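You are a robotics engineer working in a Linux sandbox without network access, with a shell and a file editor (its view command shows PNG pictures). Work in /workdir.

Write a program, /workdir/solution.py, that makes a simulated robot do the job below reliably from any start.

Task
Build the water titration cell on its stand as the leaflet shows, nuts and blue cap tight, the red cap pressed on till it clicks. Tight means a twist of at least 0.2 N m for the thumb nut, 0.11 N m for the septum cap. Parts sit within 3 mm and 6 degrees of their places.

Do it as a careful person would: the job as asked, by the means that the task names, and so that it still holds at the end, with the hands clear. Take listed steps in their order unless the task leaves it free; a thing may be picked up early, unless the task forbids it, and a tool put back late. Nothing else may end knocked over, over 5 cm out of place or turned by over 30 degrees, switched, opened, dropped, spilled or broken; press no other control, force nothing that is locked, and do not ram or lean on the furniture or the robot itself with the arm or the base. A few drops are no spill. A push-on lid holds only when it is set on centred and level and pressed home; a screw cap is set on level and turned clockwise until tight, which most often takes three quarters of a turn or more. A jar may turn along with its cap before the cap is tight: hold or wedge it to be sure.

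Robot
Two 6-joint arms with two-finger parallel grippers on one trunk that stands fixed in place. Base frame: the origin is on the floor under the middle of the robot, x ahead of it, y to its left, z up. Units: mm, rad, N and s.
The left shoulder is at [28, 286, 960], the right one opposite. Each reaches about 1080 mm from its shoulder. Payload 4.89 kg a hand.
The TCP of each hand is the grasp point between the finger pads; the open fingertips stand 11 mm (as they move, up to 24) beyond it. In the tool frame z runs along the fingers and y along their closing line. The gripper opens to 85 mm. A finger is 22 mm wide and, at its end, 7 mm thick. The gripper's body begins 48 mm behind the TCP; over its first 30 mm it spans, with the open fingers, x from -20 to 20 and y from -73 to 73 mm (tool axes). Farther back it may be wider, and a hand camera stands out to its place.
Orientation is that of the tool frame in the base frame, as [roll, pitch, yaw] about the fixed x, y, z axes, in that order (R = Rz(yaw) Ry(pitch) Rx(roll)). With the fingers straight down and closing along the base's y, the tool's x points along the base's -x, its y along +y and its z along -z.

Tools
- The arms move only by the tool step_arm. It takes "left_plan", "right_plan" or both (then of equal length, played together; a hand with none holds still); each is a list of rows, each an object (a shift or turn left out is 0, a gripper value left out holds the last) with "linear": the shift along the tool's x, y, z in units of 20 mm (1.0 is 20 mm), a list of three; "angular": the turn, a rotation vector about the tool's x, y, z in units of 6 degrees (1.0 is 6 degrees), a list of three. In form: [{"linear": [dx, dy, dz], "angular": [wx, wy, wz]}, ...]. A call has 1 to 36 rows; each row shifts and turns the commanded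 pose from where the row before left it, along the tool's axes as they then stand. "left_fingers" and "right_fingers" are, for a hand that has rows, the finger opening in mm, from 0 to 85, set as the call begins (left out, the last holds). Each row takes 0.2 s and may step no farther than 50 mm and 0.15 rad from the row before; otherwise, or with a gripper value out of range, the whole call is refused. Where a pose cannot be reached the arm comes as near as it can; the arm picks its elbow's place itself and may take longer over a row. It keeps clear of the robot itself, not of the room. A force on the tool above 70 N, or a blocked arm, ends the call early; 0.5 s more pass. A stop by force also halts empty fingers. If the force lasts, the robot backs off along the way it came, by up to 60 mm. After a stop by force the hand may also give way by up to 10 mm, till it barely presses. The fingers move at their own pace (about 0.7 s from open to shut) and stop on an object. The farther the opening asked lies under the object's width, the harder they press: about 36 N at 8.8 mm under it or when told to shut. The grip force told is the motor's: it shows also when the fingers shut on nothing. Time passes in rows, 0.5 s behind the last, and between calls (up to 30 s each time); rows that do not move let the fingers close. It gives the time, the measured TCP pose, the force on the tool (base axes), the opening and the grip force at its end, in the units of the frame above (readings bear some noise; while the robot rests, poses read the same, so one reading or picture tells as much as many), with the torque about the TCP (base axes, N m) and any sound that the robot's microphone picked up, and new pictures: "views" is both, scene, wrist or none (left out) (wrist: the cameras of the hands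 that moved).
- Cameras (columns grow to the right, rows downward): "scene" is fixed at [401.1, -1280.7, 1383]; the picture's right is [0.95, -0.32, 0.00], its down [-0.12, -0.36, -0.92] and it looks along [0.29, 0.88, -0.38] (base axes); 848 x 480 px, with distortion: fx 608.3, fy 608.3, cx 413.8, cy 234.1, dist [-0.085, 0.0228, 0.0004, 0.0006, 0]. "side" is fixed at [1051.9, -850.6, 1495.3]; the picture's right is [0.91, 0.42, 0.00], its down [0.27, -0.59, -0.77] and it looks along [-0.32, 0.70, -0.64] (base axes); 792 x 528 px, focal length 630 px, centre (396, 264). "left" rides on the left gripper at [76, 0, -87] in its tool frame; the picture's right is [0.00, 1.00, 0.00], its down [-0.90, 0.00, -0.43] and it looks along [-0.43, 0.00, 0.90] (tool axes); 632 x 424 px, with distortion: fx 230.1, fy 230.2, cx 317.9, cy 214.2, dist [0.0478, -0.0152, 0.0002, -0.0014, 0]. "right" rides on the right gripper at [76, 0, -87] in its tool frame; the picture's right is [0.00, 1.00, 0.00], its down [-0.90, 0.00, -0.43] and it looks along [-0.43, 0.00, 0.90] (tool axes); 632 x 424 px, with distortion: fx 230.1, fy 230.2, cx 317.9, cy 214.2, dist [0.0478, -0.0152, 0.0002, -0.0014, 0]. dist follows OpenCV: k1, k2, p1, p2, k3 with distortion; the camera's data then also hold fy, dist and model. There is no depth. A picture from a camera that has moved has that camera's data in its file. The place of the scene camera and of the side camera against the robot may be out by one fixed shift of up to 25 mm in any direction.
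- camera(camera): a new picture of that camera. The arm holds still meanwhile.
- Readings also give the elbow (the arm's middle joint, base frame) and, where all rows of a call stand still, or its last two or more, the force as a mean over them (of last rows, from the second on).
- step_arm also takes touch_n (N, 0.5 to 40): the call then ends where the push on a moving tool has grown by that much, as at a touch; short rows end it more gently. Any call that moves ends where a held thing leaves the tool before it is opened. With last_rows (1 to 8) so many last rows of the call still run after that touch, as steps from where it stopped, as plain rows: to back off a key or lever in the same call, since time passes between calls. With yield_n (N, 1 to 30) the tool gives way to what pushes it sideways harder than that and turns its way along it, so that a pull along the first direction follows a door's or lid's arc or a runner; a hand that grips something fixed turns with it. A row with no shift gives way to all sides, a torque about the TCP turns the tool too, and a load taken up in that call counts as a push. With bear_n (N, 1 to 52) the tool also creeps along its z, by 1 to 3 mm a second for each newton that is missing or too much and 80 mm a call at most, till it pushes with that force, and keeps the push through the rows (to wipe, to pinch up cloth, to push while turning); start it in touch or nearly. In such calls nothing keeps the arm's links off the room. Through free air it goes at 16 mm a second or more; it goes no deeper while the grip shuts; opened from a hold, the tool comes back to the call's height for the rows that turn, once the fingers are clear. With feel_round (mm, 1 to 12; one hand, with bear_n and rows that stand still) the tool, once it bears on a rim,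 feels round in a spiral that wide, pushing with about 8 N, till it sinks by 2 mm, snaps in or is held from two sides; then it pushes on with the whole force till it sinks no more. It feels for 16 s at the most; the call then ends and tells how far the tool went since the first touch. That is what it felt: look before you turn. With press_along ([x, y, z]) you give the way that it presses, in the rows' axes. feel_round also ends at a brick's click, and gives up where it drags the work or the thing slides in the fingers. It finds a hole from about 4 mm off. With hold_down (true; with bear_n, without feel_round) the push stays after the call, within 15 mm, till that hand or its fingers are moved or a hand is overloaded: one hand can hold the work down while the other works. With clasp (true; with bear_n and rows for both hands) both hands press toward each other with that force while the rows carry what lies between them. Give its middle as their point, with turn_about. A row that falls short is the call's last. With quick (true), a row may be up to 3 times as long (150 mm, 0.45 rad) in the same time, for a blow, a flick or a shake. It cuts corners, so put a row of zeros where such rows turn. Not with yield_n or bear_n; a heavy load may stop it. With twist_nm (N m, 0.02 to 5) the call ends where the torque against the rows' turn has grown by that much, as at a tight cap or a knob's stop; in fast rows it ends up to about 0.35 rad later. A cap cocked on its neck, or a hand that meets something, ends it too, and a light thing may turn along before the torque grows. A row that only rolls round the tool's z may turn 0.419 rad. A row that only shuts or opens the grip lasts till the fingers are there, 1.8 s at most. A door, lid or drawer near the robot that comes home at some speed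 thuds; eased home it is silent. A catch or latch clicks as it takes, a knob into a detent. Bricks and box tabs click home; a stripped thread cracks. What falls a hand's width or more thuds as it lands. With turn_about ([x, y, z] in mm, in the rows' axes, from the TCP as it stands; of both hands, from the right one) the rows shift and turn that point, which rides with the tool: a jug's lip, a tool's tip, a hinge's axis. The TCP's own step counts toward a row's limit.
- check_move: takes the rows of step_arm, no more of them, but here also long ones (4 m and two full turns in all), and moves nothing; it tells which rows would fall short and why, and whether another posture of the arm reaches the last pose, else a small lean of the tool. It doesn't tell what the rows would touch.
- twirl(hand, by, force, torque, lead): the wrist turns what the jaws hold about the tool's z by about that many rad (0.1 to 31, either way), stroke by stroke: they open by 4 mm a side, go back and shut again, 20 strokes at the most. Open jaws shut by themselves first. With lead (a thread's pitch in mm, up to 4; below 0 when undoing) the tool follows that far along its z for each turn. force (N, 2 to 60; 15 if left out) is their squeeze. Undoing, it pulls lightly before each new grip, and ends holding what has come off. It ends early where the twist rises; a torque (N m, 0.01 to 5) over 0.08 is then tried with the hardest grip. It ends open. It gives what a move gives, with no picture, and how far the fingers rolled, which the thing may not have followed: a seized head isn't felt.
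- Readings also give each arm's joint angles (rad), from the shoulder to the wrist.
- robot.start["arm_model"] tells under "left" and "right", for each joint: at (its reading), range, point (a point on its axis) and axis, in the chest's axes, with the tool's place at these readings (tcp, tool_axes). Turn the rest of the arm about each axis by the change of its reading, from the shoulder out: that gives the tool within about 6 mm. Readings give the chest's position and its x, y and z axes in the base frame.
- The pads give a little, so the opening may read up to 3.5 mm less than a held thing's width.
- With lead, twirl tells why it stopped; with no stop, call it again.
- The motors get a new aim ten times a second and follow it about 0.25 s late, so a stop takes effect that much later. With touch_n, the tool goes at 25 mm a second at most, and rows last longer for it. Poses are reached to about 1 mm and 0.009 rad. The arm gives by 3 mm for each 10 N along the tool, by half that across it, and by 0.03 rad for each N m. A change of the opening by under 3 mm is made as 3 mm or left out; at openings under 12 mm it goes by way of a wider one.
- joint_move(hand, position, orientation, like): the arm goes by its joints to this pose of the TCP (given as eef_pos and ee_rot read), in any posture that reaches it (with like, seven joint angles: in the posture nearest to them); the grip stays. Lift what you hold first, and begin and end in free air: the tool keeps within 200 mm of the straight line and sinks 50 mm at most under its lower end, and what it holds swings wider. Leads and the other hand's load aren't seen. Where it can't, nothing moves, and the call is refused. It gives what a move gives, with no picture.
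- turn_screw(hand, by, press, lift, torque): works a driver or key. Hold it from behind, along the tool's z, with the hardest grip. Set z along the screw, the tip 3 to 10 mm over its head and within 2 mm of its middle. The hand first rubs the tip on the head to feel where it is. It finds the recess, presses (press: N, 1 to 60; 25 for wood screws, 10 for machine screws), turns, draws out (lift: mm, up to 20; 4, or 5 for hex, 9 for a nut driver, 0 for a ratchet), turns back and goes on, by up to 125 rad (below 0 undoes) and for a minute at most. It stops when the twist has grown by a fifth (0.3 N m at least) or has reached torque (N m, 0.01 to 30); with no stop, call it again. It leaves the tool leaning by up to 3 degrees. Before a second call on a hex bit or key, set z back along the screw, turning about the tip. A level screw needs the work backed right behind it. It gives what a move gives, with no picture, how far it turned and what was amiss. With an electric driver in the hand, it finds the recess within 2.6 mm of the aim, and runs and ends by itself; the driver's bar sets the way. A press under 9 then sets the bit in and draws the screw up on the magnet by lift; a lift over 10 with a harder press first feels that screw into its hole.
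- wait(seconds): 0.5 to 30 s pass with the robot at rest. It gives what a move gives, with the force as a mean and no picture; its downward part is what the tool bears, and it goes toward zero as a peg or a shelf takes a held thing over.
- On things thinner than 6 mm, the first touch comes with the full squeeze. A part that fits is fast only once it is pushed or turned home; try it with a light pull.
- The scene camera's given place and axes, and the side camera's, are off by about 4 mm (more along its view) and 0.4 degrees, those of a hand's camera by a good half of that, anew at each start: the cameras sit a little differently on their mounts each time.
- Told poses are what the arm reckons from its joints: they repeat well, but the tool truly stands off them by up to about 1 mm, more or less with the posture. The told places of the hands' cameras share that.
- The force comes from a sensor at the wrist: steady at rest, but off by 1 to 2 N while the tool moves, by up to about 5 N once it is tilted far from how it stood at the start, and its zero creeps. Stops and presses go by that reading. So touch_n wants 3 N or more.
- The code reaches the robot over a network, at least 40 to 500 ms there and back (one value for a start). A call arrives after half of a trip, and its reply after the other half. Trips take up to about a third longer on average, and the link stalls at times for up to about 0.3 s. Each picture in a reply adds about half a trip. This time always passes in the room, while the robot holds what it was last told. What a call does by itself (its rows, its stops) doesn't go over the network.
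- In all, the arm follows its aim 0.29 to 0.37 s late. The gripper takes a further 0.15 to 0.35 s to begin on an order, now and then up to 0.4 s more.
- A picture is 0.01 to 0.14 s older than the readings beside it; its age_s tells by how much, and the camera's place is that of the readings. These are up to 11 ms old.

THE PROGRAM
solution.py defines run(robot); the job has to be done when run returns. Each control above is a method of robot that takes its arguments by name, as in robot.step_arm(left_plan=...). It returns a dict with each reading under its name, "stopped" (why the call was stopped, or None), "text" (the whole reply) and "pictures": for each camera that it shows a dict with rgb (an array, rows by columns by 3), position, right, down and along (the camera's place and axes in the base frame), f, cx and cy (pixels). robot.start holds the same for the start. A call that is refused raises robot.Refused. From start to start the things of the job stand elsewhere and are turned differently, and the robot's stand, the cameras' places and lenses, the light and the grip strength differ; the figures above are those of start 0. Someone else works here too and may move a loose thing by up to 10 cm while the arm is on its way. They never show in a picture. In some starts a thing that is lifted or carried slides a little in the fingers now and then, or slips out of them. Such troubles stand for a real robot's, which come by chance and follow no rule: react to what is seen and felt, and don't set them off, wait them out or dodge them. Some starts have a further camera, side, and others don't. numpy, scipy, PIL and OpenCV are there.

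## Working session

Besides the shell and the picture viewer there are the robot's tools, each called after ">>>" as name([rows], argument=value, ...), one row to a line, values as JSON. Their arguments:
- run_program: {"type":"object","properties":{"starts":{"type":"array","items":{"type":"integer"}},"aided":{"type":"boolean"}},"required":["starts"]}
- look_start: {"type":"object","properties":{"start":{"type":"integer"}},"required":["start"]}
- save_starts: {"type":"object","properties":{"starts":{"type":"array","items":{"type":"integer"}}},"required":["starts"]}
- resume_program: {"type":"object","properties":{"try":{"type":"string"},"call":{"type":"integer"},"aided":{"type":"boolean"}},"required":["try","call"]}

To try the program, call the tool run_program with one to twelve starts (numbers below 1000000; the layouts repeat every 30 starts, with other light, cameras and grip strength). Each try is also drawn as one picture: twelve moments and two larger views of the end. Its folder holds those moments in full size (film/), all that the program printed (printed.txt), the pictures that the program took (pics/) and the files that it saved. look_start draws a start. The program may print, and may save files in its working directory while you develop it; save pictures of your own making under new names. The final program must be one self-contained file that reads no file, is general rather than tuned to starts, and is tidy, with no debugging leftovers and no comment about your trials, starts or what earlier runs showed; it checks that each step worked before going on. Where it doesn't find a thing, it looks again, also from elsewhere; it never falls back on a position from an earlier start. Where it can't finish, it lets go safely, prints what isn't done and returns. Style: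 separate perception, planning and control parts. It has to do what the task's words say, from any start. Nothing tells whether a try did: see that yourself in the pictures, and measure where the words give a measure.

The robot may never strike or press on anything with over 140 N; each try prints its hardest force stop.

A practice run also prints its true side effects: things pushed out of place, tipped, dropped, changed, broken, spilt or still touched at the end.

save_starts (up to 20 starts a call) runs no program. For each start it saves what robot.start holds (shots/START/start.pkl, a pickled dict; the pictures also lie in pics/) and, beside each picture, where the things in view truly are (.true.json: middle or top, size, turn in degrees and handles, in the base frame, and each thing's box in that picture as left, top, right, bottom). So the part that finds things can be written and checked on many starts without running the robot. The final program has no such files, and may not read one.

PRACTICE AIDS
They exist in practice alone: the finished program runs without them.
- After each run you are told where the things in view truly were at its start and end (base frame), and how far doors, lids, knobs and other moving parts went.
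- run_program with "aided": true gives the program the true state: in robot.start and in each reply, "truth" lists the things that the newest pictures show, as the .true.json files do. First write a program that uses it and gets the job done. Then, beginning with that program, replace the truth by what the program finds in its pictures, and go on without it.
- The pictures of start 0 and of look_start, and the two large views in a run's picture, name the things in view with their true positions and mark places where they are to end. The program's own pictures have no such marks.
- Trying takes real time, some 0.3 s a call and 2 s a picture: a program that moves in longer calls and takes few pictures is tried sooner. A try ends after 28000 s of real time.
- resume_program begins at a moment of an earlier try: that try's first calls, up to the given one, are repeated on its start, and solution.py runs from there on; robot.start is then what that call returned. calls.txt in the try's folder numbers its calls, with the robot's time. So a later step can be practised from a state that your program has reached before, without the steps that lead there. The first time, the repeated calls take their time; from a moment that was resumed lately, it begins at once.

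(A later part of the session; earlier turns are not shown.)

```bash
cd /workdir/w && ls -la . src && wc -l src/*.py dev.py exp11.py && cat build.sh exp11.py dev.py
```

```text
.:
total 20764
drwxr-xr-x 3 agent agent    4096 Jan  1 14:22 .
drwxr-xr-x 8 agent agent    4096 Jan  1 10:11 ..
-rw-r--r-- 1 agent agent  757216 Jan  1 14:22 a.png
-rw-r--r-- 1 agent agent    1343 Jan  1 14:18 aim.py
-rw-r--r-- 1 agent agent 2737425 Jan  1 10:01 b.png
-rwxr-xr-x 1 agent agent     356 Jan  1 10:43 build.sh
-rw-r--r-- 1 agent agent    1376 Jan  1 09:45 cam.py
-rw-r--r-- 1 agent agent    3970 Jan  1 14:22 dev.py
-rw-r--r-- 1 agent agent     386 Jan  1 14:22 ed.py
-rw-r--r-- 1 agent agent     681 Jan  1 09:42 exp1.py
-rw-r--r-- 1 agent agent     209 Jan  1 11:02 exp10.py
-rw-r--r-- 1 agent agent     202 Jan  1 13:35 exp11.py
-rw-r--r-- 1 agent agent     704 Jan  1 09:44 exp2.py
-rw-r--r-- 1 agent agent    1560 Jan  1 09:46 exp3.py
-rw-r--r-- 1 agent agent    2785 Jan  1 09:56 exp4.py
-rw-r--r-- 1 agent agent     540 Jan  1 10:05 exp5.py
-rw-r--r-- 1 agent agent    1659 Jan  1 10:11 exp6.py
-rw-r--r-- 1 agent agent    2951 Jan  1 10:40 exp7.py
-rw-r--r-- 1 agent agent     848 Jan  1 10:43 exp8.py
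-rw-r--r-- 1 agent agent    1722 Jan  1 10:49 exp9.py
-rw-r--r-- 1 agent agent     951 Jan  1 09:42 kin_test.py
-rw-r--r-- 1 agent agent    4265 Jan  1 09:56 lib0.py
-rw-r--r-- 1 agent agent       1 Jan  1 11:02 lib7.py
-rw-r--r-- 1 agent agent    9645 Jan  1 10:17 mounts.pkl
-rw-r--r-- 1 agent agent    3519 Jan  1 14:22 off.py
-rw-r--r-- 1 agent agent    2350 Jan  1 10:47 rz.py
-rw-r--r-- 1 agent agent 3523063 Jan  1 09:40 scene0.png
-rw-r--r-- 1 agent agent 3624927 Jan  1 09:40 scene1.png
-rw-r--r-- 1 agent agent 3617756 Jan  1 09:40 scene2.png
-rw-r--r-- 1 agent agent 3352257 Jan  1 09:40 scene3.png
-rw-r--r-- 1 agent agent 3380403 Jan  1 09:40 scene4.png
-rw-r--r-- 1 agent agent    1231 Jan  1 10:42 show.py
-rw-r--r-- 1 agent agent    1412 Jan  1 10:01 side.py
drwxr-xr-x 2 agent agent    4096 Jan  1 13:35 src
-rw-r--r-- 1 agent agent    4982 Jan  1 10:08 stand_rough.pkl
-rw-r--r-- 1 agent agent    1306 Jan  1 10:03 t1.py
-rw-r--r-- 1 agent agent    1530 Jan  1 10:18 t10.py
-rw-r--r-- 1 agent agent     549 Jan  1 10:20 t11.py
-rw-r--r-- 1 agent agent     734 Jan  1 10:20 t12.py
-rw-r--r-- 1 agent agent     434 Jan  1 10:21 t13.py
-rw-r--r-- 1 agent agent    1814 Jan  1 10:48 t14.py
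-rw-r--r-- 1 agent agent    1202 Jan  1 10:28 t15.py
-rw-r--r-- 1 agent agent    2154 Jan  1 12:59 t16.py
-rw-r--r-- 1 agent agent     586 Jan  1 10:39 t17.py
-rw-r--r-- 1 agent agent    1802 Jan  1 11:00 t18.py
-rw-r--r-- 1 agent agent     646 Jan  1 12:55 t19.py
-rw-r--r-- 1 agent agent    5785 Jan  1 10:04 t2.py
-rw-r--r-- 1 agent agent     970 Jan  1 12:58 t20.py
-rw-r--r-- 1 agent agent     288 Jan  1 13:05 t21.py
-rw-r--r-- 1 agent agent     370 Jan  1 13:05 t22.py
-rw-r--r-- 1 agent agent    1117 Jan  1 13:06 t23.py
-rw-r--r-- 1 agent agent     975 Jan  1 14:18 t24.py
-rw-r--r-- 1 agent agent    1397 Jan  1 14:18 t25.py
-rw-r--r-- 1 agent agent    1210 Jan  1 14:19 t26.py
-rw-r--r-- 1 agent agent     750 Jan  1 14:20 t27.py
-rw-r--r-- 1 agent agent    1725 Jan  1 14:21 t28.py
-rw-r--r-- 1 agent agent     943 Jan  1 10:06 t3.py
-rw-r--r-- 1 agent agent    1036 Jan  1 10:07 t4.py
-rw-r--r-- 1 agent agent    1523 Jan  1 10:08 t5.py
-rw-r--r-- 1 agent agent    1176 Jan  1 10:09 t6.py
-rw-r--r-- 1 agent agent     712 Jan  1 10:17 t7.py
-rw-r--r-- 1 agent agent     691 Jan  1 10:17 t8.py
-rw-r--r-- 1 agent agent    1525 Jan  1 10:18 t9.py
-rw-r--r-- 1 agent agent     342 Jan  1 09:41 truth.py

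src:
total 124
drwxr-xr-x 2 agent agent  4096 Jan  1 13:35 .
drwxr-xr-x 3 agent agent  4096 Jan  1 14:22 ..
-rw-r--r-- 1 agent agent  2042 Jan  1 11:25 00_head.py
-rw-r--r-- 1 agent agent  6693 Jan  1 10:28 10_shape.py
-rw-r--r-- 1 agent agent  8357 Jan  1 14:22 15_things.py
-rw-r--r-- 1 agent agent 16578 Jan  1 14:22 20_view.py
-rw-r--r-- 1 agent agent 12294 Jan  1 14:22 25_find.py
-rw-r--r-- 1 agent agent  8708 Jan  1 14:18 30_kin.py
-rw-r--r-- 1 agent agent 12129 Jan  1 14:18 35_grasp.py
-rw-r--r-- 1 agent agent  6239 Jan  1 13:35 40_arm.py
-rw-r--r-- 1 agent agent  5565 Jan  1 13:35 50_job.py
-rw-r--r-- 1 agent agent 14464 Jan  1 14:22 55_build.py
   88 src/00_head.py
  125 src/10_shape.py
  128 src/15_things.py
  342 src/20_view.py
  249 src/25_find.py
  189 src/30_kin.py
  241 src/35_grasp.py
  135 src/40_arm.py
  110 src/50_job.py
  291 src/55_build.py
   59 dev.py
    7 exp11.py
 1964 total
#!/bin/bash
# usage: build.sh experiment.py [run tag] -> solution.py with dev hooks (and the state of a checkpoint)
cd /workdir; cat w/src/*.py w/dev.py w/lib7.py "w/$1" > solution.py
if [ -n "$2" ]; then L=$(grep -F "'tag': '$3'" runs/$2/state.txt | tail -1); echo "STATE = $L" >> solution.py; echo "$L" | cut -c1-50; fi
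python3 -m py_compile solution.py
def run(robot):
    job = Builder(Counted(robot))
    try:
        job.build()
        print('finished')
    except Trouble as trouble:
        log('TROUBLE final', trouble); print('gave up:', trouble)


import pickle, time, base64, zlib
np.set_printoptions(precision=2, suppress=True, linewidth=200, legacy='1.25' if np.__version__ >= '2' else False)
LOG = open('log.txt', 'w')
SHOT = [0]
CALLS = [0]
STATE = None
T0 = time.process_time()
def log(*a): print(*a, file=LOG, flush=True)
class Counted:
    def __init__(self, robot): self._r = robot; self.start = robot.start; self.Refused = robot.Refused
    def __getattr__(self, name):
        def call(**kw):
            r = getattr(self._r, name)(**kw); CALLS[0] += 1
            if 'truth' in r: Counted.truth = r['truth']
            return r
        return call
def trace(arm, options):
    r = arm.reply; extra = [l for l in r['text'].split('\n') if l and not l.startswith(('left', 'right', 'chest', 'time_s', 'stopped', 'pictures'))]
    opt = {k.split('_')[-1] if 'fingers' in k else k: np.round(v, 2).tolist() for k, v in options.items()}
    log(f"   #{CALLS[0]} {r['time_s']:.0f}s {arm.hand[0]}", arm.pose[:3, 3].round(1), 'off', (arm.pose[:3, 3] - arm.aim[:3, 3]).round(1), 'F', arm.force.round(1), 'T', arm.torque, 'w', arm.opening, r[arm.hand + '_grip_force'], opt or '', (r['stopped'] or '').split(';')[0].replace('the force on the tool changed by as much as was asked', 'touch')[:160], extra or '')
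def keep(arm, picture):
    SHOT[0] += 1
    p = dict(picture); p['png'] = cv2.imencode('.png', p.pop('rgb'))[1]
    with open('views.pkl', 'ab') as f: pickle.dump(dict(n=SHOT[0], hand=arm.hand, picture=p, tool=arm.pose, opening=arm.opening, mount=arm.camera.mount.copy(), neutral=arm.camera.neutral, time=arm.reply['time_s'], things=[(t.kind, t.pose, t.fitted, t.in_hand) for t in JOB[0].scene.things()]), f)
    log('   shot', SHOT[0])
JOB = [None]
def checkpoint(job, tag):
    sc = job.scene
    st = dict(tag=tag, call=CALLS[0], things=[{k: v for k, v in t.__dict__.items() if k != 'shape'} for t in (sc.stand, sc.leaflet, sc.holder, *sc.parts)], busy=job.busy,
              arms={h: (a.aim, a.camera.mount, a.camera.neutral, a.pads is not None) for h, a in job.arms.items()})
    def plain(x):
        if isinstance(x, np.ndarray): return {'nd': x.tolist()}
        if isinstance(x, dict): return {k: plain(v) for k, v in x.items()}
        if isinstance(x, (list, tuple)): return [plain(v) for v in x]
        return x.item() if isinstance(x, np.generic) else x
    with open('state.txt', 'a') as f: f.write(repr(plain(st)) + '\n')
    log('== checkpoint', tag, 'call', CALLS[0], f'cpu {time.process_time() - T0:.0f}')
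def restore(job):
    JOB[0] = job
    if STATE is None: return False
    def rich(x):
        if isinstance(x, dict): return np.array(x['nd']) if 'nd' in x else {k: rich(v) for k, v in x.items()}
        return [rich(v) for v in x] if isinstance(x, list) else x
    st = rich(STATE); sc = job.scene; CALLS[0] = st['call']; job.busy = st['busy']
    for t, d in zip((sc.stand, sc.leaflet, sc.holder, *sc.parts), st['things']): t.__dict__.update(d)
    for h, (aim, mount, neutral, pads) in st['arms'].items():
        a = job.arms[h]; a.aim, a.camera.mount, a.camera.neutral = aim, mount, neutral
        if pads: a.pads = (pad_shape(85), np.eye(4), [], np.zeros(6))
    return True

TRUE_NAMES = {'cell': 'titration cell', 'stirrer': 'cell stirrer', 'seal ring': 'seal ring', 'cover': 'cell cover', 'septum': 'septum', 'bush': 'electrode bush', 'stopper': 'bored stopper', 'indicator': 'indicator electrode', 'drain': 'drain tube', 'generator': 'generator electrode', 'drying tube': 'drying tube', 'nut': 'thumb nut', 'blue cap': 'septum cap', 'red cap': 'drying tube cap'}
def log_truth(shape, T, axes=np.eye(3)):
    kind = next(k for k, s in SHAPES.items() if s is shape); m = apply(T, shape.middle)
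    ts = [t for t in getattr(Counted, 'truth', []) if t.get('name') == TRUE_NAMES[kind]]
    if ts:
        t = min(ts, key=lambda t: np.linalg.norm(np.array(t['centre']) - m))
        log('   TRUE', kind, ((np.array(t['centre']) - m) @ axes).round(1), 'tilt', t.get('tilt'))
```

```bash
cd /workdir/w && cat src/00_head.py src/10_shape.py src/15_things.py
```

```text
"""Builds the water titration cell on its stand, in the order of the leaflet.

The file has five parts: the shapes of the things, perception, planning, control, and the job itself.
Units are mm, rad, N and s; poses are 4 x 4 matrices in the base frame unless said otherwise.
"""
import collections
import copy
import functools
import itertools
import re

import cv2
import numpy as np
from scipy.ndimage import maximum_filter
from scipy.spatial import ConvexHull
from scipy.spatial.distance import cdist
from scipy.spatial.transform import Rotation

HANDS = ('left', 'right')
BENCH = 740.0
UP = np.array([0.0, 0.0, 1.0])
DEG = np.pi / 180


def turn(axis, angle):
    return Rotation.from_rotvec(np.asarray(axis, float) * angle).as_matrix()


def rot_x(a):
    c, s = np.cos(a), np.sin(a)
    return np.array([[1, 0, 0], [0, c, -s], [0, s, c]])


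def rot_y(a):
    c, s = np.cos(a), np.sin(a)
    return np.array([[c, 0, s], [0, 1, 0], [-s, 0, c]])


def rot_z(a):
    c, s = np.cos(a), np.sin(a)
    return np.array([[c, -s, 0], [s, c, 0], [0, 0, 1]])


def pose(place=(0, 0, 0), axes=None):
    T = np.eye(4)
    T[:3, 3] = place
    if axes is not None:
        T[:3, :3] = axes
    return T


def inverse(T):
    return pose(-T[:3, :3].T @ T[:3, 3], T[:3, :3].T)


def apply(T, points):
    return np.asarray(points, float) @ T[:3, :3].T + T[:3, 3]


def shifted(T, by):
    return pose(T[:3, 3] + by, T[:3, :3])


def turned(T, axes, about):
    """T after the rotation `axes` about the point `about`."""
    return pose(about + axes @ (T[:3, 3] - about), axes @ T[:3, :3])


def unit(v):
    return v / np.maximum(np.linalg.norm(v, axis=-1, keepdims=True), 1e-9)


def heading(T):
    return np.arctan2(T[1, 0], T[0, 0])


def angle_between(a, b):
    return float(np.arccos(np.clip(unit(a) @ unit(b), -1, 1)))


def apart(A, B):
    """Level distance between two poses."""
    return float(np.linalg.norm(A[:2, 3] - B[:2, 3]))


def circle(n):
    a = np.arange(n) * 2 * np.pi / n
    return np.stack([np.cos(a), np.sin(a), 0 * a], 1)


# ======================================================================================================
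# Shapes
# ======================================================================================================

class Tube:
    """A cylinder along z, with a bore if `inner` is given. Clear tubes hide nothing."""

    def __init__(self, outer, low, high, inner=0.0, at=(0, 0), colour=None, clear=False, edges='tbijs'):
        self.outer, self.low, self.high, self.inner = outer, low, high, inner
        self.at = np.array([at[0], at[1], 0.0])
        self.colour, self.clear, self.kinds = colour, clear, edges

    def edges(self, eye, spacing):
        """Points and tangents of the top and bottom rims (t, b), those of the bore (i, j) and the sides (s)."""
        for kind, radius, z in zip('tbij', (self.outer, self.outer, self.inner, self.inner), (self.high, self.low) * 2):
            if kind in self.kinds and radius:
                ring = circle(int(np.clip(2 * np.pi * radius / spacing, 6, 72)))
                yield self.at + ring * radius + UP * z, np.cross(UP, ring)
        to_eye = (eye - self.at)[:2]
        if 's' in self.kinds and np.linalg.norm(to_eye) > 1.05 * self.outer:
            length = self.high - self.low
            n = int(np.clip(length / spacing + 0.5, 1, 24))
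            z = self.low + (np.arange(n) + 0.5) * length / n
            for sign in (-1, 1):
                a = np.arctan2(to_eye[1], to_eye[0]) + sign * np.arccos(self.outer / np.linalg.norm(to_eye))
                yield self.at + self.outer * np.array([np.cos(a), np.sin(a), 0]) + np.outer(z, UP), np.tile(UP, (n, 1))

    def hides(self, points, eye):
        p, d = points - self.at, eye - points
        with np.errstate(divide='ignore', invalid='ignore'):
            a, b = (self.low + 0.1 - p[:, 2]) / d[:, 2], (self.high - 0.1 - p[:, 2]) / d[:, 2]
            first, last = np.maximum(np.minimum(a, b), 0), np.minimum(np.maximum(a, b), 1)
            nearest = np.clip(-(p[:, :2] * d[:, :2]).sum(1) / ((d[:, :2] ** 2).sum(1) + 1e-9), first, last)
            r_first, r_last, r_nearest = (np.linalg.norm(p[:, :2] + t[:, None] * d[:, :2], axis=1)
                                          for t in (first, last, nearest))
            bore = self.inner + 0.1 if self.inner else -1
            return (first < last) & (r_nearest < self.outer - 0.1) & (np.maximum(r_first, r_last) > bore)

    def surface(self, spacing, margin=0.0):
        """Points on the wall and both ends, `margin` away from the rims."""
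        heights = np.linspace(self.low + margin, self.high - margin, int((self.high - self.low) / spacing) + 2)
        radii = np.linspace(self.inner + margin, self.outer - margin, int((self.outer - self.inner) / spacing) + 2)
        rings = [(self.outer, z) for z in heights] + [(r, z) for r in radii for z in (self.low, self.high)]
        return np.vstack([self.at + circle(int(2 * np.pi * r / spacing) + 4) * r + UP * z for r, z in rings])


class Slab:
    """A convex outline (anticlockwise) drawn out along z."""

    def __init__(self, outline, low, high, colour=None, edges='t'):
        self.corners = np.column_stack([outline, np.zeros(len(outline))])
        self.sides = np.roll(self.corners, -1, 0) - self.corners
        self.normals = unit(np.cross(self.sides, UP))
        self.low, self.high, self.colour, self.clear, self.kinds = low, high, colour, False, edges

    @classmethod
    def box(cls, x0, x1, y0, y1, low, high, **options):
        return cls([(x0, y0), (x1, y0), (x1, y1), (x0, y1)], low, high, **options)

    def rim(self, spacing):
        lengths = np.linalg.norm(self.sides, axis=1)
        ends = np.cumsum(lengths)
        along = np.arange(spacing / 2, ends[-1], spacing)
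        side = np.searchsorted(ends, along)
        tangents = unit(self.sides)[side]
        return self.corners[side] + tangents * (along - (ends - lengths)[side])[:, None], tangents

    def edges(self, eye, spacing):
        points, tangents = self.rim(2 * spacing)
        for kind, z in (('t', self.high), ('b', self.low)):
            if kind in self.kinds:
                yield points + UP * z, tangents

    def hides(self, points, eye):
        normals = np.vstack([self.normals, UP, -UP])
        limits = np.r_[(self.normals * self.corners).sum(1), self.high, -self.low] - 0.1
        room, rate = limits - points @ normals.T, (eye - points) @ normals.T + 1e-9
        first = np.where(rate < 0, room / rate, 0).max(1)
        last = np.where(rate > 0, room / rate, 1).min(1)
        return np.maximum(first, 0) < np.minimum(last, 1)

    def surface(self, spacing, margin=0.0):
        rim = self.rim(spacing)[0]
        wall = [rim + UP * z for z in np.linspace(self.low + margin, self.high - margin,
                                                  int((self.high - self.low) / spacing) + 2)]
        lo, hi = self.corners.min(0), self.corners.max(0)
        grid = np.array(list(itertools.product(np.arange(lo[0], hi[0], spacing), np.arange(lo[1], hi[1], spacing),
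                                               [self.high])))
        inside = (grid @ self.normals.T < (self.normals * self.corners).sum(1) - margin).all(1)
        return np.vstack(wall + [grid[inside], self.corners + UP * self.high])


class Shape:
    """Tubes and slabs in one frame, whose origin is the middle of the underside."""

    def __init__(self, *pieces, spacing=3.0):
        self.pieces = pieces
        self.cloud = np.vstack([piece.surface(spacing) for piece in pieces])
        self.height = self.cloud[:, 2].max()
        self.radius = np.linalg.norm(self.cloud[:, :2], axis=1).max()
        self.middle = UP * self.height / 2
        self.extent = np.linalg.norm(self.cloud - self.middle, axis=1).max()
        painted = [piece for piece in pieces if piece.colour]
        self.colour = painted[0].colour if painted else None
        self.paint = np.vstack([piece.surface(spacing, 1.2) for piece in painted or pieces])

    def hides(self, points, eye):
        hidden = np.zeros(len(points), bool)
        for piece in self.pieces:
            if not piece.clear:
                hidden |= piece.hides(points, eye)
        return hidden

    def edges(self, eye, spacing):
        points, tangents = map(np.vstack, zip(*(e for piece in self.pieces for e in piece.edges(eye, spacing))))
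        seen = ~self.hides(points, eye)
        return points[seen], tangents[seen]

    def outline(self, level):
        """The edges on one level, as seen from straight above."""
        points, tangents = self.edges(UP * 1e5, 0.5)
        on_it = (np.abs(points[:, 2] - level) < 0.6) & (tangents[:, 2] == 0)
        return points[on_it], tangents[on_it]


def rounded_outline(*discs):
    points = np.vstack([circle(48)[:, :2] * radius + (x, y) for x, y, radius in discs])
    return points[ConvexHull(points).vertices]


# The stand's frame has x from the left post to the right one and y to the back; the cover's is the same.
POSTS = [(-72.0, 30.0), (72.0, 30.0)]
PORTS = {'generator': (-20.5, 20.5), 'bush': (20.5, 20.5), 'septum': (-20.5, -20.5), 'stopper': (20.5, -20.5)}
COLLARS = [('generator', 15, 11), ('bush', 11.8, 8), ('septum', 9.2, 5.5), ('stopper', 10.2, 6.4)]
HOLES = [(-66, 24, 11.2), (-46, -24, 8.3), (-21, 24, 6.8), (0, -24, 6.8), (23, 24, 4.6), (46, -24, 5.6), (69, 24, 3.4)]

SHAPES = {
    'stand': Shape(Slab.box(-95, 95, -70, 70, 0, 25), Slab.box(-112.5, 112.5, -57, 57, 0, 3, edges=''),
                   *[Tube(5.5, 3, 8, at=(x, y), edges='') for x in (-104, 104) for y in (-46.5, 46.5)],
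                   Tube(36, 25, 38, 30),
                   *[Tube(7, 25, 110, at=at, edges='ts') for at in POSTS],
                   *[Tube(4, 110, 134, at=at, edges='s') for at in POSTS],
                   *[Tube(3, 134, 135, at=at, edges='t') for at in POSTS], spacing=4),
    'stud': Shape(Tube(4, 0, 24, edges='s'), Tube(3, 24, 25, edges='t')),
    'leaflet': Shape(Slab.box(-210, 210, 0, 297, -2, 0), spacing=8),
    'holder': Shape(Slab.box(-92, 92, -48, 48, 0, 30),
                    *[Tube(r, 29.9, 30, at=(x, y), edges='t', clear=True) for x, y, r in HOLES], spacing=4),
    'cell': Shape(Tube(27.5, 0, 28, 24.5, clear=True, edges='i'), Tube(24.5, 0, 4.5, clear=True, edges='t'),
                  Tube(34, 28, 33, 28, clear=True, edges=''), Tube(41, 33, 42, 34, clear=True, edges=''),
                  Tube(46.5, 42, 81, 43.5, clear=True, edges='ib'), Tube(54, 73, 77, 46.5, clear=True, edges='tj'), spacing=4),
    'seal ring': Shape(Tube(55, 0, 8, 48, colour='orange')),
    'stirrer': Shape(Tube(4.5, 1.5, 23.5, colour='white', edges='s'), Tube(3, 0, 25, edges='tb')),
    'cover': Shape(Slab(rounded_outline((0, 0, 56), *[(x, y, 14.5) for x, y in POSTS]), 0, 10, colour='white'),
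                   *[Tube(outer, 10, 24, bore + 0.8, at=PORTS[port], edges='t') for port, outer, bore in COLLARS],
                   *[Tube(bore, 23.1, 23.2, at=PORTS[port], edges='t', clear=True) for port, _, bore in COLLARS],
                   *[Tube(4.6, 9.9, 10, at=at, edges='t', clear=True) for at in POSTS], spacing=4),
    'nut': Shape(Tube(9, 0, 3, 4.2, edges='bjs'), Tube(12.5, 3, 15, 4.2, colour='metal', edges='tbis')),
    'septum': Shape(Tube(5, 0, 6), Tube(8.5, 6, 14, colour='pink')),
    'blue cap': Shape(Tube(14, 0, 19.5, 9, colour='blue', edges='tbjs'), Tube(9.2, 17, 19.5, 4, edges='i')),
    'stopper': Shape(Tube(6.1, 0, 12, 3, colour='purple', edges='bjs'), Tube(9.5, 12, 22, 3, colour='purple', edges='tbis')),
    'bush': Shape(Tube(7.6, 0, 14, 4.5, colour='black', edges='bjs'), Tube(11, 14, 24, 4.5, colour='black', edges='tbis')),
    'drain': Shape(Tube(2.5, 0, 70), Tube(6, 70, 88, colour='yellow')),
    'indicator': Shape(Tube(4, 0, 70), Tube(7, 70, 96, colour='green'), Tube(3.5, 96, 101)),
    'generator': Shape(Tube(10.5, 0, 62, clear=True), Tube(14, 62, 86, 7.5, colour='blue')),
    'drying tube': Shape(Tube(7, 0, 16), Tube(11, 16, 62, colour='tan'), Tube(8.5, 62, 70)),
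    'red cap': Shape(Tube(11.5, 0, 8, 8.7, colour='red', edges='bjs'), Tube(11.5, 8, 13, colour='red', edges='ts')),
}


# Where a part is gripped: its width there, the stretch along its axis, how far to either side of the axis
# the fingertips have to stay above that stretch once the part is in place, the gripped spot seen from above,
# and how far the middle of the fingertips may be from that spot.
Grip = collections.namedtuple('Grip', 'width low high ledge at aside', defaults=(11, (0, 0), 16))
GRIPS = {
    'cell': Grip(11.5, 62, 81, 11, (0, 48.3)), 'seal ring': Grip(7.5, 3, 8, 11, (0, 51.3)), 'stirrer': Grip(9, 0, 25),
    'cover': Grip(30, 11.5, 24, 20, PORTS['generator'], 2), 'nut': Grip(25.5, 2.5, 15, 20), 'septum': Grip(17, 7.2, 14, 4),
    'blue cap': Grip(28, 10, 19.5, 20), 'stopper': Grip(19, 13.3, 22, 4), 'bush': Grip(22, 15.3, 24, 5),
    'drain': Grip(12, 72, 88, 8), 'indicator': Grip(14, 73, 96, 8), 'generator': Grip(28, 66, 86, 8),
    'drying tube': Grip(22, 38, 62, 0), 'red cap': Grip(23, 2, 13, 0),
}
SPARE_GRIPS = {'drying tube': Grip(22, 16, 34), 'generator': Grip(21, 25, 48), 'indicator': Grip(8, 35, 57)}
CANNOT_STAND = ('stirrer', 'drain', 'indicator')
HARDEST_PUSH = 58

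# The leaflet's steps: the part, what it goes on, its place in the stand's frame, how far it slides in on the way there
# and how far short of it the hand may be stopped; the push that then sends it home; the twist that makes it tight,
# with its thread's pitch; and how far above its place it has to be let go.
Step = collections.namedtuple('Step', 'kind host place entry short push twist pitch drop', defaults=(0,) * 4)
STEPS = [
    Step('cell', 'stand', pose((0, 0, 25)), 13, 4),
    Step('seal ring', 'cell', pose((0, 0, 102)), 4, 3, drop=2),
    Step('stirrer', 'cell', pose((-12.5, 0, 34), rot_y(np.pi / 2)), 0, 8, drop=32),
    Step('cover', 'stand', pose((0, 0, 110)), 25, 3),
    *[Step('nut', 'stud', pose((*post, 120)), 15, 10.5, twist=0.33, pitch=1.25) for post in POSTS],
    Step('septum', 'cover', pose((*PORTS['septum'], 128)), 6, 3.5, push=20),
    Step('blue cap', 'septum', pose((*PORTS['septum'], 126.3)), 16, 10.5, twist=0.22, pitch=2.7),
    Step('stopper', 'cover', pose((*PORTS['stopper'], 122)), 12, 9.5, push=50),
    Step('bush', 'cover', pose((*PORTS['bush'], 120)), 14, 11.5, push=50),
    Step('drain', 'stopper', pose((*PORTS['stopper'], 74)), 70, 15, push=25),
    Step('indicator', 'bush', pose((*PORTS['bush'], 76)), 68, 15, push=25),
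    Step('generator', 'cover', pose((*PORTS['generator'], 74.3)), 60, 15, push=25),
    Step('drying tube', 'generator', pose((*PORTS['generator'], 142)), 18, 14, push=25),
    Step('red cap', 'drying tube', pose((*PORTS['generator'], 204)), 8, 5.5, push=50),
]


def finger_tip(opening):
    """How far the fingertips stand beyond the TCP."""
    return float(np.interp(opening, [0, 12, 25, 40, 60, 72, 85], [24.2, 24.6, 24.0, 22.7, 19.2, 15.8, 10.9]))


def pad_shape(opening, thickness=7.2):
    """Both finger pads, in the tool frame after a quarter turn about its x."""
    tip = finger_tip(opening)
    outline = rounded_outline((6, tip - 5, 5), (-6, tip - 5, 5), (10.5, tip - 37, 0.5), (-10.5, tip - 37, 0.5))
    return Shape(*[Slab(outline, low, low + thickness, edges='tb') for low in (opening / 2, -opening / 2 - thickness)])


def lowest_tip(axes, opening=0):
    """The point between the fingertips that touches a level face, in the tool frame."""
    lean = np.clip(-axes[2, 0], -0.9, 0.9)
    return np.array([6 * np.clip(lean / 0.05, -1, 1) + 5 * lean, 0, finger_tip(opening) - 5 + 5 * np.sqrt(1 - lean ** 2)])


@functools.lru_cache(64)
def hand_boxes(opening):
    """The hand as boxes in the tool frame: their poses and half sizes. The two pads come first."""
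    y, z = opening / 2, finger_tip(opening)
    crank = np.interp(opening, [10, 40, 85], [60, 63, 66]), np.interp(opening, [10, 40, 85], [-65, -72, -87])
    links = [((y + 3.75, z - 33.75), (y + 3.75, z - 3.75), 3.75, 11), ((y + 10.5, z - 42), (y + 10.5, z - 9.5), 3.5, 8),
             ((y + 8, z - 45), (y + 26, z - 51), 6, 13.5), ((y + 7.7, z - 44.5), (13, -78), 6.5, 20),
             ((y + 26, z - 51), crank, 6, 13.5)]
    boxes = []
    for a, b, thick, wide in links:
        for side in (1, -1):
            a3, b3 = np.array([0, side * a[0], a[1]]), np.array([0, side * b[0], b[1]])
            along = b3 - a3
            boxes.append((pose((a3 + b3) / 2, rot_x(np.arctan2(-along[1], along[2]))),
                          (wide, thick, np.linalg.norm(along) / 2 + thick)))
    for x, z, half in ((0, -56, (20, 28, 8)), (0, -83, (20, 56, 20)), (0, -150, (38, 38, 50)), (-44, -102, (12, 18, 20)),
                       (85, -101, (18, 22, 17)), (53, -118, (17, 10, 13))):
        boxes.append((pose((x, 0, z)), half))
    return np.array([T for T, _ in boxes]), np.array([half for _, half in boxes], float)


CUBE = np.array(list(itertools.product((-1, 1), repeat=3)))


@functools.lru_cache(64)
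def hand_corners(opening):
    return np.array([apply(T, CUBE * half) for T, half in zip(*hand_boxes(opening))])
```

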